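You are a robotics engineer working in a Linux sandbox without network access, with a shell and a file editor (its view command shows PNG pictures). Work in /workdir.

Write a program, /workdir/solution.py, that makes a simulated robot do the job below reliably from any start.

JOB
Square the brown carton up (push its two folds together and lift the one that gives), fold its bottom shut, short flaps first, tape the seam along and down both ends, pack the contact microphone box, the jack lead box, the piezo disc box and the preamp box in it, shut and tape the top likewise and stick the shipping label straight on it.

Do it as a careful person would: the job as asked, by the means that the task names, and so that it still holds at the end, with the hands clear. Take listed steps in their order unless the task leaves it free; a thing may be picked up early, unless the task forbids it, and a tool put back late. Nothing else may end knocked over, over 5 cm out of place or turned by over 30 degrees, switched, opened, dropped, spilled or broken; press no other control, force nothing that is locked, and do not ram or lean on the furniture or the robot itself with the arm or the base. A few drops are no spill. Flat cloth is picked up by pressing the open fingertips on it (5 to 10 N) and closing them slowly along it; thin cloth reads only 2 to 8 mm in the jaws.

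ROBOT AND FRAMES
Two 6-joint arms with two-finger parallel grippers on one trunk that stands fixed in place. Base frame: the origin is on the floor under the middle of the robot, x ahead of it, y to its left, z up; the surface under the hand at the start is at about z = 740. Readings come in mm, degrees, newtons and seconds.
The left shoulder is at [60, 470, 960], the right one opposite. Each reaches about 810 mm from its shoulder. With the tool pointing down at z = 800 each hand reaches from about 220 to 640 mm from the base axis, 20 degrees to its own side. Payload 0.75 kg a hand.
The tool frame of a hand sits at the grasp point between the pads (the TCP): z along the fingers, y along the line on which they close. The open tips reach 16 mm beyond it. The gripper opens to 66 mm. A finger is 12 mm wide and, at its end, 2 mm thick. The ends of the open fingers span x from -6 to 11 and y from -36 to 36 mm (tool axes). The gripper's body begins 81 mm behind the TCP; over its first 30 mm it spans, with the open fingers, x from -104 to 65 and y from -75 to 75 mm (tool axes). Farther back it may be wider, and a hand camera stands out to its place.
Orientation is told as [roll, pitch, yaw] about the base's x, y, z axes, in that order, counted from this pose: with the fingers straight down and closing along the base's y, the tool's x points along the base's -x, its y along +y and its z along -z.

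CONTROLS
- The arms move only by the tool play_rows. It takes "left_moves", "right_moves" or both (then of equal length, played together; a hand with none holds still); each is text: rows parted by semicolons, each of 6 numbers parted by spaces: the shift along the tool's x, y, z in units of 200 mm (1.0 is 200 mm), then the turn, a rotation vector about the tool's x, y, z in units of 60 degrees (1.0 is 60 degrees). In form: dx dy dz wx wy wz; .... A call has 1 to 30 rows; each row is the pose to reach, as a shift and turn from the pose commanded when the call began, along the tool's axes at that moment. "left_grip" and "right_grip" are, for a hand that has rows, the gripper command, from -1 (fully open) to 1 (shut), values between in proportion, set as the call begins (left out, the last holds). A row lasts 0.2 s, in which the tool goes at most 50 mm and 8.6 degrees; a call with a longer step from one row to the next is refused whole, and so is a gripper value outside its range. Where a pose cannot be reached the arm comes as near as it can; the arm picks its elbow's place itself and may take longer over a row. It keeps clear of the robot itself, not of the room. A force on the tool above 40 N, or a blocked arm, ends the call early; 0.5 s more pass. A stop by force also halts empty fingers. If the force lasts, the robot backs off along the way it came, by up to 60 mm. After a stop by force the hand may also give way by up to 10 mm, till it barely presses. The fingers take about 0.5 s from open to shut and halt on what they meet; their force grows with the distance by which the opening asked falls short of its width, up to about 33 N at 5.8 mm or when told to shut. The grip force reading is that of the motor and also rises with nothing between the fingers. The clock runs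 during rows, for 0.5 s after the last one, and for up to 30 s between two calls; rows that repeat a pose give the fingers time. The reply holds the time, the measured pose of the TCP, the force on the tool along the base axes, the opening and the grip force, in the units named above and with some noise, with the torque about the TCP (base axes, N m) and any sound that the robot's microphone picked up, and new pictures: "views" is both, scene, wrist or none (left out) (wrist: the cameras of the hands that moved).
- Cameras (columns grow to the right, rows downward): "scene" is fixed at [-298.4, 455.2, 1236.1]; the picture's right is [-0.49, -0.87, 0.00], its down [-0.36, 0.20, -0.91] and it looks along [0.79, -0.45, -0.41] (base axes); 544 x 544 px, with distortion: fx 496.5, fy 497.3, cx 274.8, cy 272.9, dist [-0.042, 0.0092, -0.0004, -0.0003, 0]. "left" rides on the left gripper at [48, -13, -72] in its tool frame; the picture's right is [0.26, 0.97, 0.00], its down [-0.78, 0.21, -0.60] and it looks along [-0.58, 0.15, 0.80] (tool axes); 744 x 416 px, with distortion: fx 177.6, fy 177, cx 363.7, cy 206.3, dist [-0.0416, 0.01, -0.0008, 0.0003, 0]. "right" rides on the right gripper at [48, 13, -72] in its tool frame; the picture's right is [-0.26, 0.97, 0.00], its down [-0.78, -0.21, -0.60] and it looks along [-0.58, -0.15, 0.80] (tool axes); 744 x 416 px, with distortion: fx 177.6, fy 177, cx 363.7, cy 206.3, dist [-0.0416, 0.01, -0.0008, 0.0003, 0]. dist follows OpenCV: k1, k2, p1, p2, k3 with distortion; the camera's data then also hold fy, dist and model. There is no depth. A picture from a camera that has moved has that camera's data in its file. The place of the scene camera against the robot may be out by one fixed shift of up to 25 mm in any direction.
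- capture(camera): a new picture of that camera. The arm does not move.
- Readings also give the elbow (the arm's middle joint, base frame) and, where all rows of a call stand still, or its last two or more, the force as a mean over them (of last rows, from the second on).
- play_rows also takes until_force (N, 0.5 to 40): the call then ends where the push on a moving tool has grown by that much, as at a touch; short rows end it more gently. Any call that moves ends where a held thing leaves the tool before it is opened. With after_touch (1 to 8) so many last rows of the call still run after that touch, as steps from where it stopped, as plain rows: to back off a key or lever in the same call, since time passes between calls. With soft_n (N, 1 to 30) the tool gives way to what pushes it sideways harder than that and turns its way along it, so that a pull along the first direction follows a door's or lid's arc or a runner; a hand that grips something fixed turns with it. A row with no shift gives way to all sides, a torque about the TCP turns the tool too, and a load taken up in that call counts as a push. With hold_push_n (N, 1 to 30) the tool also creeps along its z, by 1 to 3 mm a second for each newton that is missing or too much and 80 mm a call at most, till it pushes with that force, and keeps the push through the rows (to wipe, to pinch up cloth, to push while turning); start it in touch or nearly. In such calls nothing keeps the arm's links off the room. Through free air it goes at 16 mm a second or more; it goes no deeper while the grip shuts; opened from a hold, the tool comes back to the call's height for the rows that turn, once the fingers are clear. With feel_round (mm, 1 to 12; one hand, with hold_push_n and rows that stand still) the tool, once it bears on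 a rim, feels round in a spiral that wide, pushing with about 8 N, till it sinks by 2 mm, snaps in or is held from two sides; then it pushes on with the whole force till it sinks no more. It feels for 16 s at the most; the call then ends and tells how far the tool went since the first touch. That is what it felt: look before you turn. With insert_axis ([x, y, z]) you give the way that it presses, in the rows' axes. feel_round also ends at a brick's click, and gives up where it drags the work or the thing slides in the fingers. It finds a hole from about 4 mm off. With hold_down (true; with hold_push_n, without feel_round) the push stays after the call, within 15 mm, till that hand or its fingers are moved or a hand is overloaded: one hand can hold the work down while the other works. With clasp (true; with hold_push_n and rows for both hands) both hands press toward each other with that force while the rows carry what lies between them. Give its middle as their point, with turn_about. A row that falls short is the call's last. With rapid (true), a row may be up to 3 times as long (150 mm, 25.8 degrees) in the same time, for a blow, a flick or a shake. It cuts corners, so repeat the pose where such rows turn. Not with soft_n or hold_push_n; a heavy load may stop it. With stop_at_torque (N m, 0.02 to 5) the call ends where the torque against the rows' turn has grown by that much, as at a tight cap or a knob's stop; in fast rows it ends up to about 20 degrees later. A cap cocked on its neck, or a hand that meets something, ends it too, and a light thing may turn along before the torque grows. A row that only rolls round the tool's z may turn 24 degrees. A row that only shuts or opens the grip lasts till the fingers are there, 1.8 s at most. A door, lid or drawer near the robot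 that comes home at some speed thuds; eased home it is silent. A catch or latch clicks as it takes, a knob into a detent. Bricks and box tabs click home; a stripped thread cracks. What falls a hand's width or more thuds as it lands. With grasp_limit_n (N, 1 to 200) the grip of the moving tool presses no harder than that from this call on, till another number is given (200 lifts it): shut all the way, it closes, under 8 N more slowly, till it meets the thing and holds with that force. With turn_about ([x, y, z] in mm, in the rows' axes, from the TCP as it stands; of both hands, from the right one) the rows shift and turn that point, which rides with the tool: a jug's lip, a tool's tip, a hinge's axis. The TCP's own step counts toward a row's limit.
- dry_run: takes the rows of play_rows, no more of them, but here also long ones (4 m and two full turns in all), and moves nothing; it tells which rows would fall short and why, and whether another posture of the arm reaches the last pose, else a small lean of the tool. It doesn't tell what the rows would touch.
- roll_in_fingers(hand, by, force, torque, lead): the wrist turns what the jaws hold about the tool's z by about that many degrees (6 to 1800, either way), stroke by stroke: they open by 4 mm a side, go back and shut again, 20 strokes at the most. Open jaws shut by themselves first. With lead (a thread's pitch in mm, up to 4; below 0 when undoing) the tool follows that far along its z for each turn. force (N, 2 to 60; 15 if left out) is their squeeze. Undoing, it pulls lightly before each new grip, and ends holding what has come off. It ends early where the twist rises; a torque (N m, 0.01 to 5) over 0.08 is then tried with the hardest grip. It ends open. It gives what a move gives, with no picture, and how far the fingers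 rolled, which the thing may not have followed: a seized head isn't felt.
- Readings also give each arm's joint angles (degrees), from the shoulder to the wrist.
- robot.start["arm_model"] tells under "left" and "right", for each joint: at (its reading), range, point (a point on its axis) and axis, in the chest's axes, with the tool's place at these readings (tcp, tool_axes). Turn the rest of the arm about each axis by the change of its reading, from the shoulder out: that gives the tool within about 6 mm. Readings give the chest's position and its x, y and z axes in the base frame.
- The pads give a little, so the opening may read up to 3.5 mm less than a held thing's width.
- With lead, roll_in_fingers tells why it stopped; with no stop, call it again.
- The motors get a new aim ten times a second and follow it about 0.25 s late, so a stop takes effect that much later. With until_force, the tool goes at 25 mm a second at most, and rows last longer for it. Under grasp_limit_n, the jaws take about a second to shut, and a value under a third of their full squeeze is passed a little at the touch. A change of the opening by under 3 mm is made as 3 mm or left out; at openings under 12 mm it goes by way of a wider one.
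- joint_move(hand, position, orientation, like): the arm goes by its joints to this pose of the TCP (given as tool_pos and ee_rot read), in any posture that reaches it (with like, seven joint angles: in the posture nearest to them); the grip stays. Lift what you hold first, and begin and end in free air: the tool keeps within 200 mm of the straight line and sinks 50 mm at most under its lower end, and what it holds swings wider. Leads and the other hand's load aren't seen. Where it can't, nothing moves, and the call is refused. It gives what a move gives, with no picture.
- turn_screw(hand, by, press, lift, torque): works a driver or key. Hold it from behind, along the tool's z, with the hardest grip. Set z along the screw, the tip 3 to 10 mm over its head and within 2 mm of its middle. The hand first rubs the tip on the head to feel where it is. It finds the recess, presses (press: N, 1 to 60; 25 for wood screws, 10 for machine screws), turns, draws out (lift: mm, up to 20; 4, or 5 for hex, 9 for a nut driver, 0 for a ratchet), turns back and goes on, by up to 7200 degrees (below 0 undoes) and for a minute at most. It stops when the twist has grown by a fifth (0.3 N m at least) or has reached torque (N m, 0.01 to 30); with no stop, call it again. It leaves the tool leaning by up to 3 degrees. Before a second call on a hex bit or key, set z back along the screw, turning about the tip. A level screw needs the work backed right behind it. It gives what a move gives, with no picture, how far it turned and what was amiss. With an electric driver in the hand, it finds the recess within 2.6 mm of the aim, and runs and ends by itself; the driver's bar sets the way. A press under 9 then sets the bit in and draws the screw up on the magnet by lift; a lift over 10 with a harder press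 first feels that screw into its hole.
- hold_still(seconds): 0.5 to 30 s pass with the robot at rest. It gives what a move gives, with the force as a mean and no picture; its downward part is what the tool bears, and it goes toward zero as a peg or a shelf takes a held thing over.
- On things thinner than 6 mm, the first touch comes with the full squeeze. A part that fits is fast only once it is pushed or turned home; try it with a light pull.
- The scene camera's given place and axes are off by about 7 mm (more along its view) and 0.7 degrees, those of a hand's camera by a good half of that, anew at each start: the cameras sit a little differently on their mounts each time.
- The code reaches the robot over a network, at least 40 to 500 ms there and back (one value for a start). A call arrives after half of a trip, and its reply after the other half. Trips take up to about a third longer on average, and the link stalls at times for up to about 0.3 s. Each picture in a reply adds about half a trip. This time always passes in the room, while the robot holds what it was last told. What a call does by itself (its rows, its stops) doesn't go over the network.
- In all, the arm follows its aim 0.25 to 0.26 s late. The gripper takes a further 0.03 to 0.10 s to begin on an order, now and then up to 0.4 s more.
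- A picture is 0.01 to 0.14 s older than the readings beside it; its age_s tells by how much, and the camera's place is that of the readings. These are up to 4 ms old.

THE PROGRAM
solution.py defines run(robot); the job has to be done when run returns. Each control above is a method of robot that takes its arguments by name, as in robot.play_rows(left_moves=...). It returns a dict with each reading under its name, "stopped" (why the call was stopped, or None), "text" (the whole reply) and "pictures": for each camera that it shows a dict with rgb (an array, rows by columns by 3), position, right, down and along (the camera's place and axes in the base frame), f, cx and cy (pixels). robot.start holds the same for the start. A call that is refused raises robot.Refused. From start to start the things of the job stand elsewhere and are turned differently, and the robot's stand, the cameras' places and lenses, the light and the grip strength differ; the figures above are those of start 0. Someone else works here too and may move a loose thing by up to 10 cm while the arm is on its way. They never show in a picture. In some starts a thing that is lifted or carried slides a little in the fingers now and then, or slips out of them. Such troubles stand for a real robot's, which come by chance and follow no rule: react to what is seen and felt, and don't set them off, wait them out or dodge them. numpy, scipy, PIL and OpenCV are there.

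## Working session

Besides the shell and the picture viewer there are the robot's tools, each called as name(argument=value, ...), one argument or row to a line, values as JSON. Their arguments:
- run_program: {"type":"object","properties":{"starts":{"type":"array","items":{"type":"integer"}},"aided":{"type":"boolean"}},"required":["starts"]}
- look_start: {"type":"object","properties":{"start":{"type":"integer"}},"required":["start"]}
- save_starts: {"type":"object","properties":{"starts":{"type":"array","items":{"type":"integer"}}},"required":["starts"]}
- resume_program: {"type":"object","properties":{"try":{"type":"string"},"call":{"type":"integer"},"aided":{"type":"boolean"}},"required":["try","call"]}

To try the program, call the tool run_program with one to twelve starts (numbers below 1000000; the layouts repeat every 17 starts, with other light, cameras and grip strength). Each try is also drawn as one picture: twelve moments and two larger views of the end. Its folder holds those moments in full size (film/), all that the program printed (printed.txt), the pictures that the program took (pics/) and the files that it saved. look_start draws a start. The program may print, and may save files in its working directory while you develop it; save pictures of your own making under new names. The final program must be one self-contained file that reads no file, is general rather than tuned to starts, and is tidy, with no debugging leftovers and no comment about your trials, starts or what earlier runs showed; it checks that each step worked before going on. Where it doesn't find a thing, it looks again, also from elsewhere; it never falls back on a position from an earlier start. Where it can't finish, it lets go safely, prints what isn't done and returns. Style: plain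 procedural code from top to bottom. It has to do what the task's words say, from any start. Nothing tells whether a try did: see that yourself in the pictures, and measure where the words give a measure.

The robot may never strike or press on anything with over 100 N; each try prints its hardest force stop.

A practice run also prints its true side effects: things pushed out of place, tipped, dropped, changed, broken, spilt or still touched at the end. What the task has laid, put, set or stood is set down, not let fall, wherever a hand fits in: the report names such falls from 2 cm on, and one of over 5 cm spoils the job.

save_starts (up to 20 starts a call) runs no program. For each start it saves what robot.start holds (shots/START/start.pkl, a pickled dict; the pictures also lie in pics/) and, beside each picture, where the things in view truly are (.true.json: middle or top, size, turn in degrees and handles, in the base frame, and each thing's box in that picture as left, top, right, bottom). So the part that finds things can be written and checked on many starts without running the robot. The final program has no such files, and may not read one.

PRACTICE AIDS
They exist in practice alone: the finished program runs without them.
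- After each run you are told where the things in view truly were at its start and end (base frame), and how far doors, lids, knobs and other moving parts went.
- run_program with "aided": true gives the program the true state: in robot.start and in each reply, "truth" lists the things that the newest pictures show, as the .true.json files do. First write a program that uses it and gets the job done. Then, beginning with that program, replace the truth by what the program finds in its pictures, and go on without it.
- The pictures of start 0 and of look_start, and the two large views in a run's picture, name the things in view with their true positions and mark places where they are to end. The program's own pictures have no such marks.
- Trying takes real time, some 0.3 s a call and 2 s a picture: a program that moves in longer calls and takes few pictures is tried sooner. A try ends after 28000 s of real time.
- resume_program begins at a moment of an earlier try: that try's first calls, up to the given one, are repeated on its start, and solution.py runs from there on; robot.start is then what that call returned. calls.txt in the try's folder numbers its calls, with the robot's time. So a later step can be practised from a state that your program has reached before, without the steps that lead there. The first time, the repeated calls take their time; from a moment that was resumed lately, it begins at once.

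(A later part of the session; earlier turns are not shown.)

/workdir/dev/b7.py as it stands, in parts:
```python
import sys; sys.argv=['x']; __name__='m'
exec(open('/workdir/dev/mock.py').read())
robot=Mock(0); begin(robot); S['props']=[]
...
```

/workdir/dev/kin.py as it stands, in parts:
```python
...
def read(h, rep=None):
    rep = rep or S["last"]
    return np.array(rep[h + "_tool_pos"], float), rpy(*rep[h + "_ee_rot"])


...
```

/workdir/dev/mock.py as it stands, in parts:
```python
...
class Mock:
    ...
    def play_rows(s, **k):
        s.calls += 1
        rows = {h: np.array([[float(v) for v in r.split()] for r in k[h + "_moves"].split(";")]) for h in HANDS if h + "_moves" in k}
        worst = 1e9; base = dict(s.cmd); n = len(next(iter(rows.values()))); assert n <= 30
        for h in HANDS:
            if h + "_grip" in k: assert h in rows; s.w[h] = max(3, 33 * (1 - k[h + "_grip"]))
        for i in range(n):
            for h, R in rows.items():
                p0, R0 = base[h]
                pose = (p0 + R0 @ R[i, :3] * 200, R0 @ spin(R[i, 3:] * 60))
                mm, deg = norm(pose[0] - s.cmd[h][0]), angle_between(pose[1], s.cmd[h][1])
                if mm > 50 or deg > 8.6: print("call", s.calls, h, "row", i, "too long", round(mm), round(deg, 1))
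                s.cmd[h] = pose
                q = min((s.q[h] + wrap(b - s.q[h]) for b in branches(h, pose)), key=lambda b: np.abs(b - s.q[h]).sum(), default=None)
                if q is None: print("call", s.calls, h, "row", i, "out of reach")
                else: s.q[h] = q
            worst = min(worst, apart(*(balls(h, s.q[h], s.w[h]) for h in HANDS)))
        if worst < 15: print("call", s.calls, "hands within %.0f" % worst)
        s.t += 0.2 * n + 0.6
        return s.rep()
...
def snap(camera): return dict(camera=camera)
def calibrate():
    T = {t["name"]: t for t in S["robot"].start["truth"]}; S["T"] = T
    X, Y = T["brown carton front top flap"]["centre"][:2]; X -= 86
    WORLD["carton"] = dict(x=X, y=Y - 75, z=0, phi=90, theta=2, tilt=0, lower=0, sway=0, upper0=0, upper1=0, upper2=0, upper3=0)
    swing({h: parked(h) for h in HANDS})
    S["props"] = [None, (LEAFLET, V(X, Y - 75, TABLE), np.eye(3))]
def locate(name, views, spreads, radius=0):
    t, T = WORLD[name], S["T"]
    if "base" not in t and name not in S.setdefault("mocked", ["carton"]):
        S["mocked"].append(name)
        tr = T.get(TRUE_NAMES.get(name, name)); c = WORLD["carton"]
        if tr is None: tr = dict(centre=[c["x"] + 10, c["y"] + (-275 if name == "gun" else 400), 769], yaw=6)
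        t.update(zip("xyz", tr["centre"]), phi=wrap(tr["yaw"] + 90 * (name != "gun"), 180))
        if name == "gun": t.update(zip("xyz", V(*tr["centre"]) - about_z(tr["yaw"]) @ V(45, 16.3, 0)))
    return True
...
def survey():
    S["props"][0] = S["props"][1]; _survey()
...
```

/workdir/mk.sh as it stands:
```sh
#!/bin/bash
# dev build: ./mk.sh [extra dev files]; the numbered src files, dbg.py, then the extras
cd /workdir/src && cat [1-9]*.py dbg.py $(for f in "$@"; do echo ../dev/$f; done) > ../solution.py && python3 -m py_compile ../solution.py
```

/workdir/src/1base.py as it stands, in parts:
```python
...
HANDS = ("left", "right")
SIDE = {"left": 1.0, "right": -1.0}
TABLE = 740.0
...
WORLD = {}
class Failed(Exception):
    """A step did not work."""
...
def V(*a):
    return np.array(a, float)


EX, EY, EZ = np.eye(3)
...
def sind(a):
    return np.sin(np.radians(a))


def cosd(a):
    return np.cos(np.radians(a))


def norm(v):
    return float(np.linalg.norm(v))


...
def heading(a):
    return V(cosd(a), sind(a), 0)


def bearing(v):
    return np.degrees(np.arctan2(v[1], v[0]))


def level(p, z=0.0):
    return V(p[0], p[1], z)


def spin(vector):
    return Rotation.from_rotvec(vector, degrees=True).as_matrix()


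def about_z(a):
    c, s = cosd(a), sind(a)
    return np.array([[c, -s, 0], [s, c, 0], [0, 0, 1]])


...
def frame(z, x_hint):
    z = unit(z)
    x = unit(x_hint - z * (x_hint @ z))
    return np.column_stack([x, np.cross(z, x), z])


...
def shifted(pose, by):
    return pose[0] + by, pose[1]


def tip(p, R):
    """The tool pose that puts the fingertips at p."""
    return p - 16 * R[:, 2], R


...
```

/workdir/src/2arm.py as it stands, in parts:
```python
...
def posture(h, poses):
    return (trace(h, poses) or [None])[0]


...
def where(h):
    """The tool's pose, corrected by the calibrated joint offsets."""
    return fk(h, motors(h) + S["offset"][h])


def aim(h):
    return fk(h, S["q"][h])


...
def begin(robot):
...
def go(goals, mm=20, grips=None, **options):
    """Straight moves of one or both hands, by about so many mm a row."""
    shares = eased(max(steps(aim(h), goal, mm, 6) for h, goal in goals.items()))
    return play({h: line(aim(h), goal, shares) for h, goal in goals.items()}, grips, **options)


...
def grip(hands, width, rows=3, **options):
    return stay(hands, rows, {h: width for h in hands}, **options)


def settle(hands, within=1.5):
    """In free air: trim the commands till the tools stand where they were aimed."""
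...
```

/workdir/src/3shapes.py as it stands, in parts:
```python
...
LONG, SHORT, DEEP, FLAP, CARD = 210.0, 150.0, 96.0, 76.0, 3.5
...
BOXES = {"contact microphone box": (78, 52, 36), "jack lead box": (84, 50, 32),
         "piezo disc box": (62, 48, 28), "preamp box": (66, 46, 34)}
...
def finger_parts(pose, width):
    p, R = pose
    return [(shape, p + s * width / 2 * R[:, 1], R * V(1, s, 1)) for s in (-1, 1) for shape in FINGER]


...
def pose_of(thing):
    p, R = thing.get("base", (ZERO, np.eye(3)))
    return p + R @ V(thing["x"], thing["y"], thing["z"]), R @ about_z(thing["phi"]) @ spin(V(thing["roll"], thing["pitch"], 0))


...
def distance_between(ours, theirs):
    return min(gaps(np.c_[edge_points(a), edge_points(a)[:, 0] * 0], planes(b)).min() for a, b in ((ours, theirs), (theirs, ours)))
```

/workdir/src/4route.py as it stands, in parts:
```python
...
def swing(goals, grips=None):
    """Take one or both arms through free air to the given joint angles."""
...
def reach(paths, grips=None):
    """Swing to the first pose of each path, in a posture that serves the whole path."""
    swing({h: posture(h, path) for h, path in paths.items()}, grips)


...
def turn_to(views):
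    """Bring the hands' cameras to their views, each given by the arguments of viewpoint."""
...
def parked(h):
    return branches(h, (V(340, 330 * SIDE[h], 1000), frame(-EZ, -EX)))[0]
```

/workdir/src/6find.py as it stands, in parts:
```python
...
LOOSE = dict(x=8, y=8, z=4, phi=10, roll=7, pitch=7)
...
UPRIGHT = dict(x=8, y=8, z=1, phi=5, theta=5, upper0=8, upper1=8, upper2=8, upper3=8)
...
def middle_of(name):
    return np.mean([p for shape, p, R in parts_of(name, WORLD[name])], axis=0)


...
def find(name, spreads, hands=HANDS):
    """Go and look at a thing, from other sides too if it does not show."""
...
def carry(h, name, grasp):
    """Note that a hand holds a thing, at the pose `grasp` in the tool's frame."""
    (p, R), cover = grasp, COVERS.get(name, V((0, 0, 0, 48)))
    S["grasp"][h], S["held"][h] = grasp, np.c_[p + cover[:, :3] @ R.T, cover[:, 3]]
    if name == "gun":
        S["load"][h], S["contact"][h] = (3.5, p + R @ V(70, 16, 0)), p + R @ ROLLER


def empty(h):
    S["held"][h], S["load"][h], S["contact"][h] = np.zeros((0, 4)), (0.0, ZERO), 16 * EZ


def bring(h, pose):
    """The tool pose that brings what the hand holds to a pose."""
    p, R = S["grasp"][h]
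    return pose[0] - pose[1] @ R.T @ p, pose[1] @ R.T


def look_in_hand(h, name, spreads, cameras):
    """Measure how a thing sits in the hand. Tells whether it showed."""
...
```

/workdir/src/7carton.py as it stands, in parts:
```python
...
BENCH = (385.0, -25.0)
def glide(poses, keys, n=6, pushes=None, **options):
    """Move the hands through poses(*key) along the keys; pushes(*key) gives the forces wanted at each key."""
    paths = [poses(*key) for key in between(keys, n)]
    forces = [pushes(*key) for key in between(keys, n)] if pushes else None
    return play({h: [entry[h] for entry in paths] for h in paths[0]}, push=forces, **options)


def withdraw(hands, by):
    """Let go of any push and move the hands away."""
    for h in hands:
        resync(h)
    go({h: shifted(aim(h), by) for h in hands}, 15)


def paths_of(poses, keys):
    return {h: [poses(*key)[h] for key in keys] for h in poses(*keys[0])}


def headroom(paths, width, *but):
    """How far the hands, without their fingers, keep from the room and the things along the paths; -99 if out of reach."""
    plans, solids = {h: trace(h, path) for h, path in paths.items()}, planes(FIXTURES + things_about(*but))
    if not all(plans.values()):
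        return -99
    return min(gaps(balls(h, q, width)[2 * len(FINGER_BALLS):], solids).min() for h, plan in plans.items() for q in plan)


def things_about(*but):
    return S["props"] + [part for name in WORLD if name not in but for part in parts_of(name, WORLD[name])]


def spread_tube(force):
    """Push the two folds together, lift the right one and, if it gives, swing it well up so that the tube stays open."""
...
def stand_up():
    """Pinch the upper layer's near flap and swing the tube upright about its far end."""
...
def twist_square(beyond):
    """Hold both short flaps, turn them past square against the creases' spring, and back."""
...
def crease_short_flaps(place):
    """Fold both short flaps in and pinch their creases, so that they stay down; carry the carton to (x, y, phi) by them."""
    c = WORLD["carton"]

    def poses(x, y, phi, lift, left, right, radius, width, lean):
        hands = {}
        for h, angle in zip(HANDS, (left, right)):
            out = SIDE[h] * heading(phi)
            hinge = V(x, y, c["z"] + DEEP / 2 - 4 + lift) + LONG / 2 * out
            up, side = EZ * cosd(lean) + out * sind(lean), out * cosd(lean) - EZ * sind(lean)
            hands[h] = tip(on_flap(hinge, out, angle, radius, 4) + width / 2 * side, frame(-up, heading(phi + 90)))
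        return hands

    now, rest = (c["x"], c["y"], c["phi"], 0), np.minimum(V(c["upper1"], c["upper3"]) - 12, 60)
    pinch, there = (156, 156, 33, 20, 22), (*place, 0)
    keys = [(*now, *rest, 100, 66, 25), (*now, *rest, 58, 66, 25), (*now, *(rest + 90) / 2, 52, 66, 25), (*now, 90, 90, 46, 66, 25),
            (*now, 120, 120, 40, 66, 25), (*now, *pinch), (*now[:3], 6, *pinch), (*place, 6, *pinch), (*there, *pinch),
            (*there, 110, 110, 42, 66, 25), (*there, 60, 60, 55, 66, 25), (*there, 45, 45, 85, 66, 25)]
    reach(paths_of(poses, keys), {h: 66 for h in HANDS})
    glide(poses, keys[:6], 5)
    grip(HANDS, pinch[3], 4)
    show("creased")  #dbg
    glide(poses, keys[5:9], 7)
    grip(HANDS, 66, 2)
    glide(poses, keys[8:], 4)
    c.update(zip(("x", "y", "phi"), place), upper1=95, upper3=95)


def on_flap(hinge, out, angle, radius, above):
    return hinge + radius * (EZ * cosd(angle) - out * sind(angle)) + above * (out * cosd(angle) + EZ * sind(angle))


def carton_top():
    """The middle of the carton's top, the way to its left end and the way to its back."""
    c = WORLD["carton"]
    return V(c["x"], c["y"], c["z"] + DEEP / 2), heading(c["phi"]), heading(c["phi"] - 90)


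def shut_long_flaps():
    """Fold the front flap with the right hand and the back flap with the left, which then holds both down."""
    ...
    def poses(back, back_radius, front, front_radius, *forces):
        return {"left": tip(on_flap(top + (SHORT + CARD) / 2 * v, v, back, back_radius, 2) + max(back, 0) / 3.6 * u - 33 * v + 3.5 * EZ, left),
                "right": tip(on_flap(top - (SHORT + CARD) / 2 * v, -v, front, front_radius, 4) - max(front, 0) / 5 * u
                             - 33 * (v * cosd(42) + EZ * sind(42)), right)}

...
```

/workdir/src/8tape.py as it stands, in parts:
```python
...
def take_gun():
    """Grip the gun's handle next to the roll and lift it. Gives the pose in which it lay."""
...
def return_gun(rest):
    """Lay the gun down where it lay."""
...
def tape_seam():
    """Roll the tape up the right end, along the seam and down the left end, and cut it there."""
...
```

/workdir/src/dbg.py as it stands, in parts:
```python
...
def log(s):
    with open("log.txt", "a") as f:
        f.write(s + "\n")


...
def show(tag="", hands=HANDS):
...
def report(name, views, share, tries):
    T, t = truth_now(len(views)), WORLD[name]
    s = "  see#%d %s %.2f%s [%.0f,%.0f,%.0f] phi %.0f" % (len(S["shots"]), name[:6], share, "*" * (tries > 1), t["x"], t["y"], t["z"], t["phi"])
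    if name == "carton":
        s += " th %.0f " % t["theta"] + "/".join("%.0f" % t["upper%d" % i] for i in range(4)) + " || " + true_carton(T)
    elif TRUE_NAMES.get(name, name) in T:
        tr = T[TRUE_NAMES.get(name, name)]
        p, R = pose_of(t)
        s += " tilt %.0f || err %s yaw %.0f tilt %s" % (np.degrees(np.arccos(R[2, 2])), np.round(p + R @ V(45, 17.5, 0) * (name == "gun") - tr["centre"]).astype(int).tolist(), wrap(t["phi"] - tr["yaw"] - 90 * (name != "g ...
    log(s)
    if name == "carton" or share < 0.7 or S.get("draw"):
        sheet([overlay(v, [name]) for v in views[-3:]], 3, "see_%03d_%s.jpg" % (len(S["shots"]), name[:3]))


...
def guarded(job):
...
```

```bash
cd /workdir && cat > src/90pack.py <<'EOF'
# ---------------------------------------------------------------- turning over and packing

SLOTS = {"contact microphone box": (35, 0, 15, 0), "jack lead box": (-35, 0, 15, 0),
         "piezo disc box": (36, 90, 3, 36), "preamp box": (-36, 90, 3, 32)}
BOX_IN_HAND = dict(x=5, y=1, z=4, phi=2, roll=2, pitch=6)
FLOOR = TABLE + 7.5


def turn_over():
    """Cradle two opposite corners in the open jaws, lift the carton and roll it half a turn about that diagonal."""
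    c, corner = WORLD["carton"], V(LONG / 2 + CARD, SHORT / 2 + CARD)
    skew, low = bearing(corner), TABLE + (CARD + DEEP) / 2

    def poses(x, y, z, diagonal, roll, gap, force):
        T, pitch, hands = spin(roll * heading(diagonal)), 32 * cosd(roll), {}
        for h in HANDS:
            out, up = SIDE[h] * T @ heading(diagonal + skew - 45), T @ EZ
            edge = V(x, y, z) - 16 * up + SIDE[h] * norm(corner) * heading(diagonal)
            hands[h] = tip(edge + out * (gap - 33 + 6 * abs(sind(pitch))), frame(-out * cosd(pitch) - up * sind(pitch), up))
        return hands

    def pushes(*key):
        return {h: -SIDE[h] * key[-1] * heading(key[3]) for h in HANDS}

    def span():
        return norm(np.subtract(*[where(h)[0] for h in HANDS])) - norm(np.subtract(*[aim(h)[0] for h in HANDS]))

    now, air, end = (c["x"], c["y"], c["z"], c["phi"] - skew, 0), (400, -15, 935, 100), (395, -20, low, 128, 180)
    clasp = [(*np.add(now, (0, 0, 60, 0, 0)), 45, 0), (*now, 45, 0), (*now, 0, 0), (*now, 0, 10)]
    roll = [(*air, angle, 0, 10) for angle in (0, 45, 90, 135, 180)]
    down = [(*np.add(end, (0, 0, z, 0, 0)), gap, force) for z, gap, force in ((18, 0, 10), (-5, 0, 10), (0, 0, 0), (16, 42, 0), (90, 50, 0))]
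    log("room %.0f" % headroom(paths_of(poses, clasp + roll + down), 66, "carton"))  #dbg
    reach(paths_of(poses, clasp + roll + down), {h: 66 for h in HANDS})
    glide(poses, clasp, 6, pushes)
    show("clasp %.0f" % span())  #dbg
    glide(poses, clasp[-1:] + roll[:1], 8, pushes)
    show("up %.0f" % span())  #dbg
    glide(poses, roll, 7, pushes)
    show("rolled %.0f" % span())  #dbg
    glide(poses, roll[-1:] + down[:1], 13, pushes)
    glide(poses, down, 5, pushes)
    c.update(x=end[0], y=end[1], z=low, phi=end[3] - skew, lower=90, sway=0, upper0=0, upper1=0, upper2=0, upper3=0)


def spread_long_flaps(place):
    """Pinch the long flaps, turn the carton to (x, y, phi) by them, and bend them outward to make room for the hand."""
    c = WORLD["carton"]

    def poses(x, y, phi, lift, angle, radius, lean, along, width, *forces):
        hands = {}
        for h in HANDS:
            u, out = SIDE[h] * heading(phi), SIDE[h] * heading(phi - 90)
            hinge = V(x, y, c["z"] + DEEP / 2 + lift) + (SHORT + CARD) / 2 * out + along * u
            up, side = EZ * cosd(lean) + out * sind(lean), out * cosd(lean) - EZ * sind(lean)
            hands[h] = tip(on_flap(hinge, out, angle, radius, -min(width, 2)) + width / 2 * side, frame(-up * cosd(20) - u * sind(20), u))
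        return hands

    def pushes(*key):
        return {h: SIDE[h] * key[-2] * heading(key[2] - 90) - key[-1] * EZ for h in HANDS}

    now = (c["x"], c["y"], c["phi"])
    keys = [(*now, 0, 0, 105, 0, 25, 0, 0, 0), (*now, 0, 0, 50, 0, 25, 0, 0, 0), (*now, 6, 0, 50, 0, 25, 0, 0, 0), (*place, 6, 0, 50, 0, 25, 0, 0, 0)]
    keys += [(*place, *key) for key in (
        (-2, 0, 50, 0, 25, 0, 0, 0), (-2, -35, 50, 35, 25, 0, 0, 0), (-2, -35, 50, 35, 25, 30, 0, 0), (0, -60, 54, 35, 10, 30, 2, 4),
        (0, -85, 56, 25, 0, 30, 0, 5), (0, -105, 56, 15, 0, 30, -1, 5), (0, -60, 56, 15, 0, 30, 0, 0), (0, -25, 105, 15, 0, 30, 0, 0))]
    reach(paths_of(poses, keys), {h: 40 for h in HANDS})
    settle(HANDS)
    glide(poses, keys[:2], 5)
    grip(HANDS, 0)
    show("pinch")  #dbg
    if min(map(opening, HANDS)) < 1:
        grip(HANDS, 40)
        withdraw(HANDS, 55 * EZ)
        return
    glide(poses, keys[1:3], 2)
    glide(poses, keys[2:4], 12)
    glide(poses, keys[3:6], 5)
    glide(poses, keys[5:7], 3, grips={h: 30 for h in HANDS})
    glide(poses, keys[6:], 6, pushes)
    c.update(zip(("x", "y", "phi"), place), upper0=-50, upper2=-50)


def slot_pose(name, way):
    """Where a box is let go in the carton, tilted toward the middle so that the fingers clear the wall."""
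    (top, u, v), (across, turn, lean, under), size = carton_top(), SLOTS[name], BOXES[name]
    height = size[2] / 2 * cosd(lean) + size[turn == 0] / 2 * sind(lean)
    return (level(top, FLOOR + under + height) + across * v,
            spin(-np.sign(across) * lean * u) @ about_z(bearing(u) + turn + way))


def box_grasp(name):
    """The best way to grip a box across its width: the tool's pose, and the turn that the box gets in its slot."""
    (p, R), height, choices = pose_of(WORLD[name]), BOXES[name][2], []
    across, turn = SLOTS[name][:2]
    for side in (1, -1):
        for pitch in (8, 16, 24):
            grasp = tip(p + R[:, 2] * (height / 2 - min(height - 9, 22)), R @ frame(V(-side * sind(pitch), 0, -cosd(pitch)), side * EX))
            path = [shifted(grasp, 70 * R[:, 2]), grasp]
            q = posture("left", path + [shifted(grasp, 90 * EZ)])
            if q is not None:
                room = min(headroom({"left": path}, 66, name), distance_between(finger_parts(grasp, 66), things_about(name)))
                choices.append((2 * min(room, 6) - pitch / 2 - abs(q[5]) / 30, grasp, 180 * (side < 0) + 180 * (turn * across > 0)))
    if not choices:
        raise Failed("the %s is out of reach" % name)
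    log("  grasp score %.0f" % max(c[0] for c in choices))  #dbg
    return max(choices, key=lambda choice: choice[0])[1:]


def pack(name):
    """Pick a box up with the left hand and set it down in its slot."""
    h, width = "left", BOXES[name][1]
    find(name, LOOSE, [h])
    grasp, way = box_grasp(name)
    reach({h: [shifted(grasp, 70 * pose_of(WORLD[name])[1][:, 2]), grasp]}, {h: 66})
    settle([h])
    locate(name, [snap(h), snap("scene")], LOOSE)
    grasp, way = box_grasp(name)
    go({h: shifted(grasp, 35 * pose_of(WORLD[name])[1][:, 2])}, 14)
    go({h: grasp}, 7)
    grip([h], 0, 6, grasp_limit_n=14)
    show("held", [h])  #dbg
    p, R = pose_of(WORLD.pop(name))
    carry(h, name, (grasp[1].T @ (p - grasp[0]), grasp[1].T @ R))
    go({h: shifted(grasp, 90 * EZ)}, 14)
    put = bring(h, slot_pose(name, way))
    reach({h: [(level(put[0], 975), put[1]), put]})
    look_in_hand(h, name, BOX_IN_HAND, [h])
    locate("carton", [snap(camera) for camera in ("right", "scene")], UPRIGHT)
    put = bring(h, slot_pose(name, way))
    log("  room %.0f" % headroom({h: [shifted(put, 50 * EZ), put]}, width + 7, *BOXES))  #dbg
    go({h: shifted(put, 42 * EZ - np.sign(SLOTS[name][0]) * 7 * (SLOTS[name][1] == 0) * carton_top()[2])}, 16)
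    settle([h])
    go({h: put}, 6)
    show("put", [h])  #dbg
    grip([h], width + 7)
    empty(h)
    p, R = slot_pose(name, way)
    WORLD[name] = dict(zip("xyz", p), phi=bearing(R[:, 0]), roll=0, pitch=0)
    go({h: shifted(put, 40 * R[:, 2])}, 10)
    go({h: (level(aim(h)[0], 975), put[1])}, grasp_limit_n=200)
    locate(name, [snap(h), snap("right")], LOOSE, 0)


EOF
cat > dev/fm.py <<'EOF'
def run(robot):
    begin(robot)
    def job():
        calibrate(); survey()
        c = WORLD["carton"]
        spread_tube(19); c["theta"] = 20
        stand_up(); twist_square(141); crease_short_flaps((*BENCH, 135)); shut_long_flaps(); c["phi"] = 139
        rest = take_gun(); tape_seam(); return_gun(rest)
        log("-- flip"); turn_over(); spread_long_flaps((*BENCH, 135))
        swing({"left": parked("left")}); turn_to({"right": (middle_of("carton") + 40 * EZ, 330, 0, 45)})
        for name in BOXES: pack(name)
        log("-- top"); crease_short_flaps((*BENCH, 135)); shut_long_flaps(); c["phi"] = 139
        rest = take_gun(); tape_seam(); return_gun(rest)
    guarded(job)
EOF
python3 - <<'EOF'
s=open('src/7carton.py').read()
s=s.replace('''        return {"left": tip(on_flap(top + (SHORT + CARD) / 2 * v, v, back, back_radius, 2) + max(back, 0) / 3.6 * u - 33 * v + 3.5 * EZ, left),''','''        hinge = top + (SHORT + CARD) / 2 * v
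        behind = on_flap(hinge, v, back, back_radius, 2) if back > 0 else on_flap(hinge, v, back, FLAP, 2) + (back_radius - FLAP) * EZ
        return {"left": tip(behind + max(back, 0) / 3.6 * u - 33 * v + 3.5 * EZ, left),''')
s=s.replace('''    reach(paths_of(poses, keys), {h: 66 for h in HANDS})
    for part in (keys[:8], keys[7:]):''','''    log("room %.0f" % headroom(paths_of(poses, keys), 66, "carton"))  #dbg
    reach(paths_of(poses, keys), {h: 66 for h in HANDS})
    glide(poses, keys[:3], 4 + int(-min(back, front) / 12))
    for part in (keys[2:8], keys[7:]):''')
s=s.replace('''    reach(paths_of(poses, keys), {h: 66 for h in HANDS})
    glide(poses, keys[:6], 5)''','''    log("room %.0f" % headroom(paths_of(poses, keys), 66, "carton"))  #dbg
    reach(paths_of(poses, keys), {h: 66 for h in HANDS})
    glide(poses, keys[:6], 5)''')
open('src/7carton.py','w').write(s)
s=open('dev/mock.py').read()
s=s.replace('''        if worst < 15:''','''        if worst < 5:''').replace("V(45, 16.3, 0)","V(45, 17.5, 0)")
open('dev/mock.py','w').write(s)
EOF
./mk.sh fm.py; python3 dev/mock.py 0 2 10 5 16 12 7; grep -v "read\|t=\|grasp \[" /tmp/mock/log.txt | cut -c1-300 | tr '\n' ';' | sed 's/####/\n/g'
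```

```text
mock 0 ok: 84 calls, t=218, cpu 1.4
mock 2 ok: 86 calls, t=221, cpu 1.4
mock 10 ok: 85 calls, t=221, cpu 1.4
mock 5 ok: 83 calls, t=217, cpu 1.4
mock 16 ok: 84 calls, t=220, cpu 1.5
mock 12 ok: 83 calls, t=219, cpu 1.5
mock 7 ok: 85 calls, t=223, cpu 1.5

 0;lane -36 room 12;room 19;room 22;room 45;-- flip;room -99;Traceback (most recent call last): | Failed: an arm has no posture for the next step;
 2;lane -24 room 12;room 19;room 22;room 45;-- flip;room -99;Traceback (most recent call last): | Failed: an arm has no posture for the next step;
 10;lane -6 room 4;room 19;room 22;room 45;-- flip;room -99;Traceback (most recent call last): | Failed: an arm has no posture for the next step;
 5;lane -36 room -4;room 19;room 22;room 45;-- flip;room -99;Traceback (most recent call last): | Failed: an arm has no posture for the next step;
 16;lane -36 room 3;room 19;room 22;room 45;-- flip;room -99;Traceback (most recent call last): | Failed: an arm has no posture for the next step;
 12;lane -30 room 11;room 18;room 22;room 45;-- flip;room -99;Traceback (most recent call last): | Failed: an arm has no posture for the next step;
 7;lane -30 room 11;room 19;room 22;room 45;-- flip;room -99;Traceback (most recent call last): | Failed: an arm has no posture for the next step;
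```

```bash
cd /workdir && ls && ls src dev && wc -l src/*.py && cat mk.sh l.sh
```

```text
__pycache__
dev
l.sh
mk.sh
old
pics
runs
shots
solution.py
src
start0
v
dev:
a1.py
a10.py
a11.py
a12.py
a13.py
a14.py
a15.py
a16.py
a17.py
a2.py
a3.py
a4.py
a5.py
a6.py
a7.py
a8.py
a9.py
b1.py
b2.py
b3.py
b4.py
b5.py
b6.py
b7.py
b8.py
base.py
c1.py
c2.py
c3.py
dbg.py
e1.py
e10.py
e11.py
e12.py
e13.py
e14.py
e15.py
e16.py
e17.py
e18.py
e19.py
e2.py
e20.py
e21.py
e22.py
e23.py
e24.py
e25.py
e26.py
e27.py
e28.py
e29.py
e3.py
e30.py
e31.py
e32.py
e33.py
e33a.py
e34.py
e35.py
e36.py
e37.py
e38.py
e4.py
e5.py
e6.py
e7.py
e8.py
e9.py
f1.py
f2.py
f3.py
f4.py
fm.py
kin.py
lib.py
mock.py
mont.py
rep.py
vis.py

src:
1base.py
2arm.py
3shapes.py
4route.py
5see.py
6find.py
7carton.py
8tape.py
90pack.py
dbg.py
  120 src/1base.py
  219 src/2arm.py
   94 src/3shapes.py
  152 src/4route.py
  210 src/5see.py
  131 src/6find.py
  202 src/7carton.py
   98 src/8tape.py
  143 src/90pack.py
  138 src/dbg.py
 1507 total
#!/bin/bash
# dev build: ./mk.sh [extra dev files]; the numbered src files, dbg.py, then the extras
cd /workdir/src && cat [1-9]*.py dbg.py $(for f in "$@"; do echo ../dev/$f; done) > ../solution.py && python3 -m py_compile ../solution.py
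#!/bin/bash
# newest log (or run $1), with the call number of each saved state
d=${1:+$(ls -d /workdir/runs/$1*/)}; d=${d:-$(ls -d /workdir/runs/*/ | tail -1)}; echo $d
python3 - $d <<'PY'
import sys,re
d=sys.argv[1]; calls=[l.split() for l in open(d+"calls.txt") if l[0].isdigit() and "capture" not in l]
for l in open(d+"log.txt"):
    m=re.match(r"== \S+ t=([\d.]+)",l)
    print(l.rstrip()[:200]+(" call %s"%min(calls,key=lambda c:abs(float(c[1])-float(m[1])))[0] if m else ""))
PY
```

```bash
cd /workdir && cat src/1base.py src/2arm.py
```

```text
"""Square up, tape, pack, shut and label the brown carton with two arms.

Lengths are in mm, angles in degrees and forces in N, in the robot's base frame. A pose is (position, axes).
"""
import cv2
import numpy as np
from scipy.spatial import ConvexHull
from scipy.spatial.transform import Rotation, Slerp

HANDS = ("left", "right")
SIDE = {"left": 1.0, "right": -1.0}
TABLE = 740.0
S = {}
WORLD = {}


class Failed(Exception):
    """A step did not work."""


# ---------------------------------------------------------------- geometry

def V(*a):
    return np.array(a, float)


EX, EY, EZ = np.eye(3)
ZERO = np.zeros(3)


def sind(a):
    return np.sin(np.radians(a))


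def cosd(a):
    return np.cos(np.radians(a))


def norm(v):
    return float(np.linalg.norm(v))


def unit(v):
    return v / norm(v)


def wrap(a, period=360):
    return (a + period / 2) % period - period / 2


def heading(a):
    return V(cosd(a), sind(a), 0)


def bearing(v):
    return np.degrees(np.arctan2(v[1], v[0]))


def level(p, z=0.0):
    return V(p[0], p[1], z)


def spin(vector):
    return Rotation.from_rotvec(vector, degrees=True).as_matrix()


def about_z(a):
    c, s = cosd(a), sind(a)
    return np.array([[c, -s, 0], [s, c, 0], [0, 0, 1]])


def about_y(a):
    c, s = cosd(a), sind(a)
    return np.array([[c, 0, s], [0, 1, 0], [-s, 0, c]])


def frame(z, x_hint):
    z = unit(z)
    x = unit(x_hint - z * (x_hint @ z))
    return np.column_stack([x, np.cross(z, x), z])


def angle_between(A, B):
    return np.degrees(np.arccos(np.clip((np.trace(A.T @ B) - 1) / 2, -1, 1)))


def shifted(pose, by):
    return pose[0] + by, pose[1]


def tip(p, R):
    """The tool pose that puts the fingertips at p."""
    return p - 16 * R[:, 2], R


def between(keys, n):
    """n even steps from each row of keys to the next."""
    keys = np.array(keys, float)
    return [a + (b - a) * t for a, b in zip(keys, keys[1:]) for t in np.arange(1, n + 1) / n]


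def steps(a, b, mm, deg):
    return max(1, int(np.ceil(max(norm(b[0] - a[0]) / mm, angle_between(a[1], b[1]) / deg))))


def line(a, b, shares):
    turns = Slerp([0, 1], Rotation.from_matrix([a[1], b[1]]))(shares).as_matrix()
    return [(a[0] + (b[0] - a[0]) * t, R) for t, R in zip(shares, turns)]


def evenly(n):
    return np.arange(1, n + 1) / n


def eased(n):
    """Shares of a way of n steps, with a gentle start and end."""
    speeds = np.r_[0.4, np.ones(max(n - 1, 1)), 0.5, 0.2]
    return np.minimum(np.cumsum(speeds) / speeds.sum(), 1)


# ---------------------------------------------------------------- the arms

UPPER, FORE, HAND, BEND = 305.9, 300.0, 199.8, 11.31
LIMITS = np.array([[-170, 170], [-100, 68], [18, 174], [-170, 170], [-101, 122], [-169, 169]])
FRICTION = V(0.15, 0.34, 0.35, 0.17, 0.08, 0.18)
FRICTION_PER_NM = V(0, 0.06, 0, 0, 0.65, 0)
SAG_PER_NM = V(0, 0.168, 0.11, 0.62, 0.3, 0)
STIFFNESS = V(1.25, 4.0, 3.4, 1.3, 1.0, 0.3)
DOWNWARD = np.diag([-1.0, 1.0, -1.0])


def shoulder(h):
    return V(60, 470 * SIDE[h], 960)


def chain(h, q):
    """Elbow, wrist, TCP and tool axes for six joint angles."""
    s = -SIDE[h]
    A = about_z(s * q[0])
    elbow = shoulder(h) + UPPER * A @ V(sind(q[1] + BEND), 0, cosd(q[1] + BEND))
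    B = A @ about_y(q[1] + q[2])
    wrist = elbow + FORE * B[:, 2]
    R = B @ about_z(s * q[3]) @ about_y(q[4]) @ about_z(s * q[5])
    return elbow, wrist, wrist + HAND * R[:, 2], R


def fk(h, q):
    return chain(h, q)[2:]


def allowed(h, q):
    motors = q - S["offset"][h]
    return bool(np.all(motors > LIMITS[:, 0]) and np.all(motors < LIMITS[:, 1]))


def branches(h, pose):
    """The joint angles for a pose with the wrist bent either way; none if it is out of reach."""
    p, R = pose
    w, s = p - HAND * R[:, 2] - shoulder(h), -SIDE[h]
    c = (w @ w - UPPER ** 2 - FORE ** 2) / (2 * UPPER * FORE)
    if abs(c) > 1:
        return []
    e = np.degrees(np.arccos(c))
    a = bearing((w[2], norm(w[:2]))) - bearing((UPPER + FORE * c, FORE * sind(e)))
    M = (about_z(bearing(w)) @ about_y(a + e)).T @ R
    q = V(s * bearing(w), a - BEND, e + BEND, s * bearing(M[:, 2]),
          np.degrees(np.arccos(np.clip(M[2, 2], -1, 1))), s * bearing((-M[2, 0], M[2, 1])))
    return [q, wrap(q * V(1, 1, 1, 1, -1, 1) + V(0, 0, 0, 180, 0, 180))]


def ik(h, pose, near):
    """The allowed joint angles for a pose that lie next to `near`, or None."""
    q = min((near + wrap(b - near) for b in branches(h, pose)), key=lambda b: np.abs(b - near).sum(), default=None)
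    return q if q is not None and allowed(h, q) else None


def follow(h, path, q):
    """Joint angles along a path of poses, from q on; None if the arm cannot follow it."""
    plan = []
    for pose in path:
        q = ik(h, pose, q)
        if q is None:
            return None
        plan.append(q)
    return plan


def trace(h, poses):
    """Joint angles along straight moves through the poses, in the handiest posture that serves them all, or None."""
    path = poses[:1] + [pose for a, b in zip(poses, poses[1:]) for pose in line(a, b, evenly(steps(a, b, 25, 8)))]
    plans = filter(None, [follow(h, path, q) for q in branches(h, poses[0])])
    return min(plans, key=lambda plan: np.abs(plan[0] - S["q"][h]).sum() + 2 * abs(plan[0][3]), default=None)


def posture(h, poses):
    return (trace(h, poses) or [None])[0]


def lead(h, q):
    """By how much the command has to run ahead of the soft joints, for friction, weight, load and push."""
    def work(angles):
        elbow, wrist, p, R = chain(h, angles)
        weight = 9.1 * elbow[2] + 11 * wrist[2] + 7.4 * R[2] @ V(-12, 0, 85)
        load, middle = S["load"][h]
        return V(weight, load * (p + R @ middle)[2] + S["push"][h] @ (p + R @ S["contact"][h]))

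    own, outer = (np.array([work(q + d) for d in np.eye(6) * 0.01]) - work(q)).T / 1000 / np.radians(0.01)
    friction = FRICTION + FRICTION_PER_NM * np.abs(own)
    return friction * S["way"][h] + SAG_PER_NM * own + outer / STIFFNESS + S["trim"][h]


def motors(h):
    return np.array(S["last"][h + "_joint angles"], float)[[0, 1, 3, 4, 5, 6]]


def reading(h):
    turns = Rotation.from_euler("xyz", S["last"][h + "_ee_rot"], degrees=True)
    return np.array(S["last"][h + "_tool_pos"], float), turns.as_matrix() @ DOWNWARD


def where(h):
    """The tool's pose, corrected by the calibrated joint offsets."""
    return fk(h, motors(h) + S["offset"][h])


def aim(h):
    return fk(h, S["q"][h])


def opening(h):
    return S["last"][h + "_grip_width"]


def resync(h):
    """Take the measured pose as the commanded one, as the robot does after a stop."""
    S["command"][h], S["q"][h] = reading(h), motors(h) + S["offset"][h]
    S["way"][h], S["trim"][h], S["push"][h] = np.zeros(6), np.zeros(6), ZERO
    S["anchored"][h] = False


def anchor(h):
    """In free air: command the pose outright, so that the relative rows start from a known one."""
    resync(h)
    try:
        S["last"] = S["robot"].joint_move(hand=h, position=list(S["last"][h + "_tool_pos"]),
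                                          orientation=list(S["last"][h + "_ee_rot"]),
                                          like=list(S["last"][h + "_joint angles"]))
        S["anchored"][h] = True
    except S["robot"].Refused:
        pass


def begin(robot):
    S.clear()
    WORLD.clear()
    S.update(robot=robot, last=robot.start, heard="", command={}, q={}, way={}, trim={}, push={}, anchored={},
             seat={}, cast={}, props=[], contact={}, load={}, held={}, grasp={},
             offset={h: np.zeros(6) for h in HANDS}, mount={c: np.zeros(6) for c in HANDS + ("scene",)})
    for h in HANDS:
        empty(h)
        resync(h)


def drive(plans, grips=None, push=None, **options):
    """Play plans of joint angles (equal in length), with friction, load and the pushes wanted at each step fed forward.

    Tells whether they ran to their end.
    """
    poses = {h: [S["command"][h]] for h in plans}
    for h, plan in plans.items():
        for q, forces in zip(plan, push or [S["push"]] * len(plan)):
            S["way"][h] = np.clip(S["way"][h] + (q - S["q"][h]) / 0.15, -1, 1)
            S["q"][h], S["push"][h] = q, forces[h]
            poses[h].append(fk(h, q - S["offset"][h] + lead(h, q)))
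    parts = np.max([[steps(a, b, 48, 8.3) for a, b in zip(path, path[1:])] for path in poses.values()], axis=0)
    rows = {h: [row for a, b, n in zip(path, path[1:], parts) for row in line(a, b, evenly(n))]
            for h, path in poses.items()}
    options.update({h + "_grip": float(np.clip(1 - width / 33, -1, 1)) for h, width in (grips or {}).items()})
    for part in np.array_split(np.arange(parts.sum()), np.ceil(parts.sum() / 30)):
        for h in plans:
            p0, R0 = S["command"][h]
            moves = [np.r_[R0.T @ (p - p0) / 200, Rotation.from_matrix(R0.T @ R).as_rotvec(degrees=True) / 60]
                     for p, R in rows[h][part[0]:part[-1] + 1]]
            options[h + "_moves"] = ";".join(" ".join("%.5f" % v for v in move) for move in moves)
            S["command"][h] = rows[h][part[-1]]
        reply = S["last"] = S["robot"].play_rows(**options)
        S["heard"] += " ".join(text for text in reply["text"].splitlines() if text.startswith("heard"))
        after_call(plans, part[-1] == parts.sum() - 1)  #dbg
        if reply["stopped"] or "measured one" in reply["text"]:
            for h in plans:
                resync(h)
            return False
    return True


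def play(paths, grips=None, **options):
    """Run paths of tool poses, equal in length."""
    plans = {h: follow(h, path, S["q"][h]) for h, path in paths.items()}
    for h, plan in plans.items():
        if plan is None:
            raise Failed("the %s arm cannot reach %s" % (h, np.round(paths[h][-1][0])))
    return drive(plans, grips, **options)


def go(goals, mm=20, grips=None, **options):
    """Straight moves of one or both hands, by about so many mm a row."""
    shares = eased(max(steps(aim(h), goal, mm, 6) for h, goal in goals.items()))
    return play({h: line(aim(h), goal, shares) for h, goal in goals.items()}, grips, **options)


def stay(hands, rows=3, grips=None, **options):
    return drive({h: [S["q"][h]] * rows for h in hands}, grips, **options)


def grip(hands, width, rows=3, **options):
    return stay(hands, rows, {h: width for h in hands}, **options)


def settle(hands, within=1.5):
    """In free air: trim the commands till the tools stand where they were aimed."""
    for _ in range(3):
        off = [h for h in hands if norm(where(h)[0] - aim(h)[0]) > within]
        if not off:
            break
        for h in off:
            error = np.clip(S["q"][h] - S["offset"][h] - motors(h), -2, 2)
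            S["trim"][h] = S["trim"][h] + 0.8 * error
            S["way"][h] = np.where(error * S["way"][h] < -0.15, 0, S["way"][h])
        stay(off, 2)


def correct(h, normal, gain=0.7):
    """In contact: trim the command by the error that is left, but for its part along the normal."""
    (p, R), (actual, axes), point = aim(h), where(h), S["contact"][h]
    q = ik(h, (p + normal * (normal @ (actual + axes @ point - p - R @ point)), R), S["q"][h])
    if q is not None:
        S["trim"][h] = S["trim"][h] + gain * np.clip(q - S["offset"][h] - motors(h), -3, 3)
```

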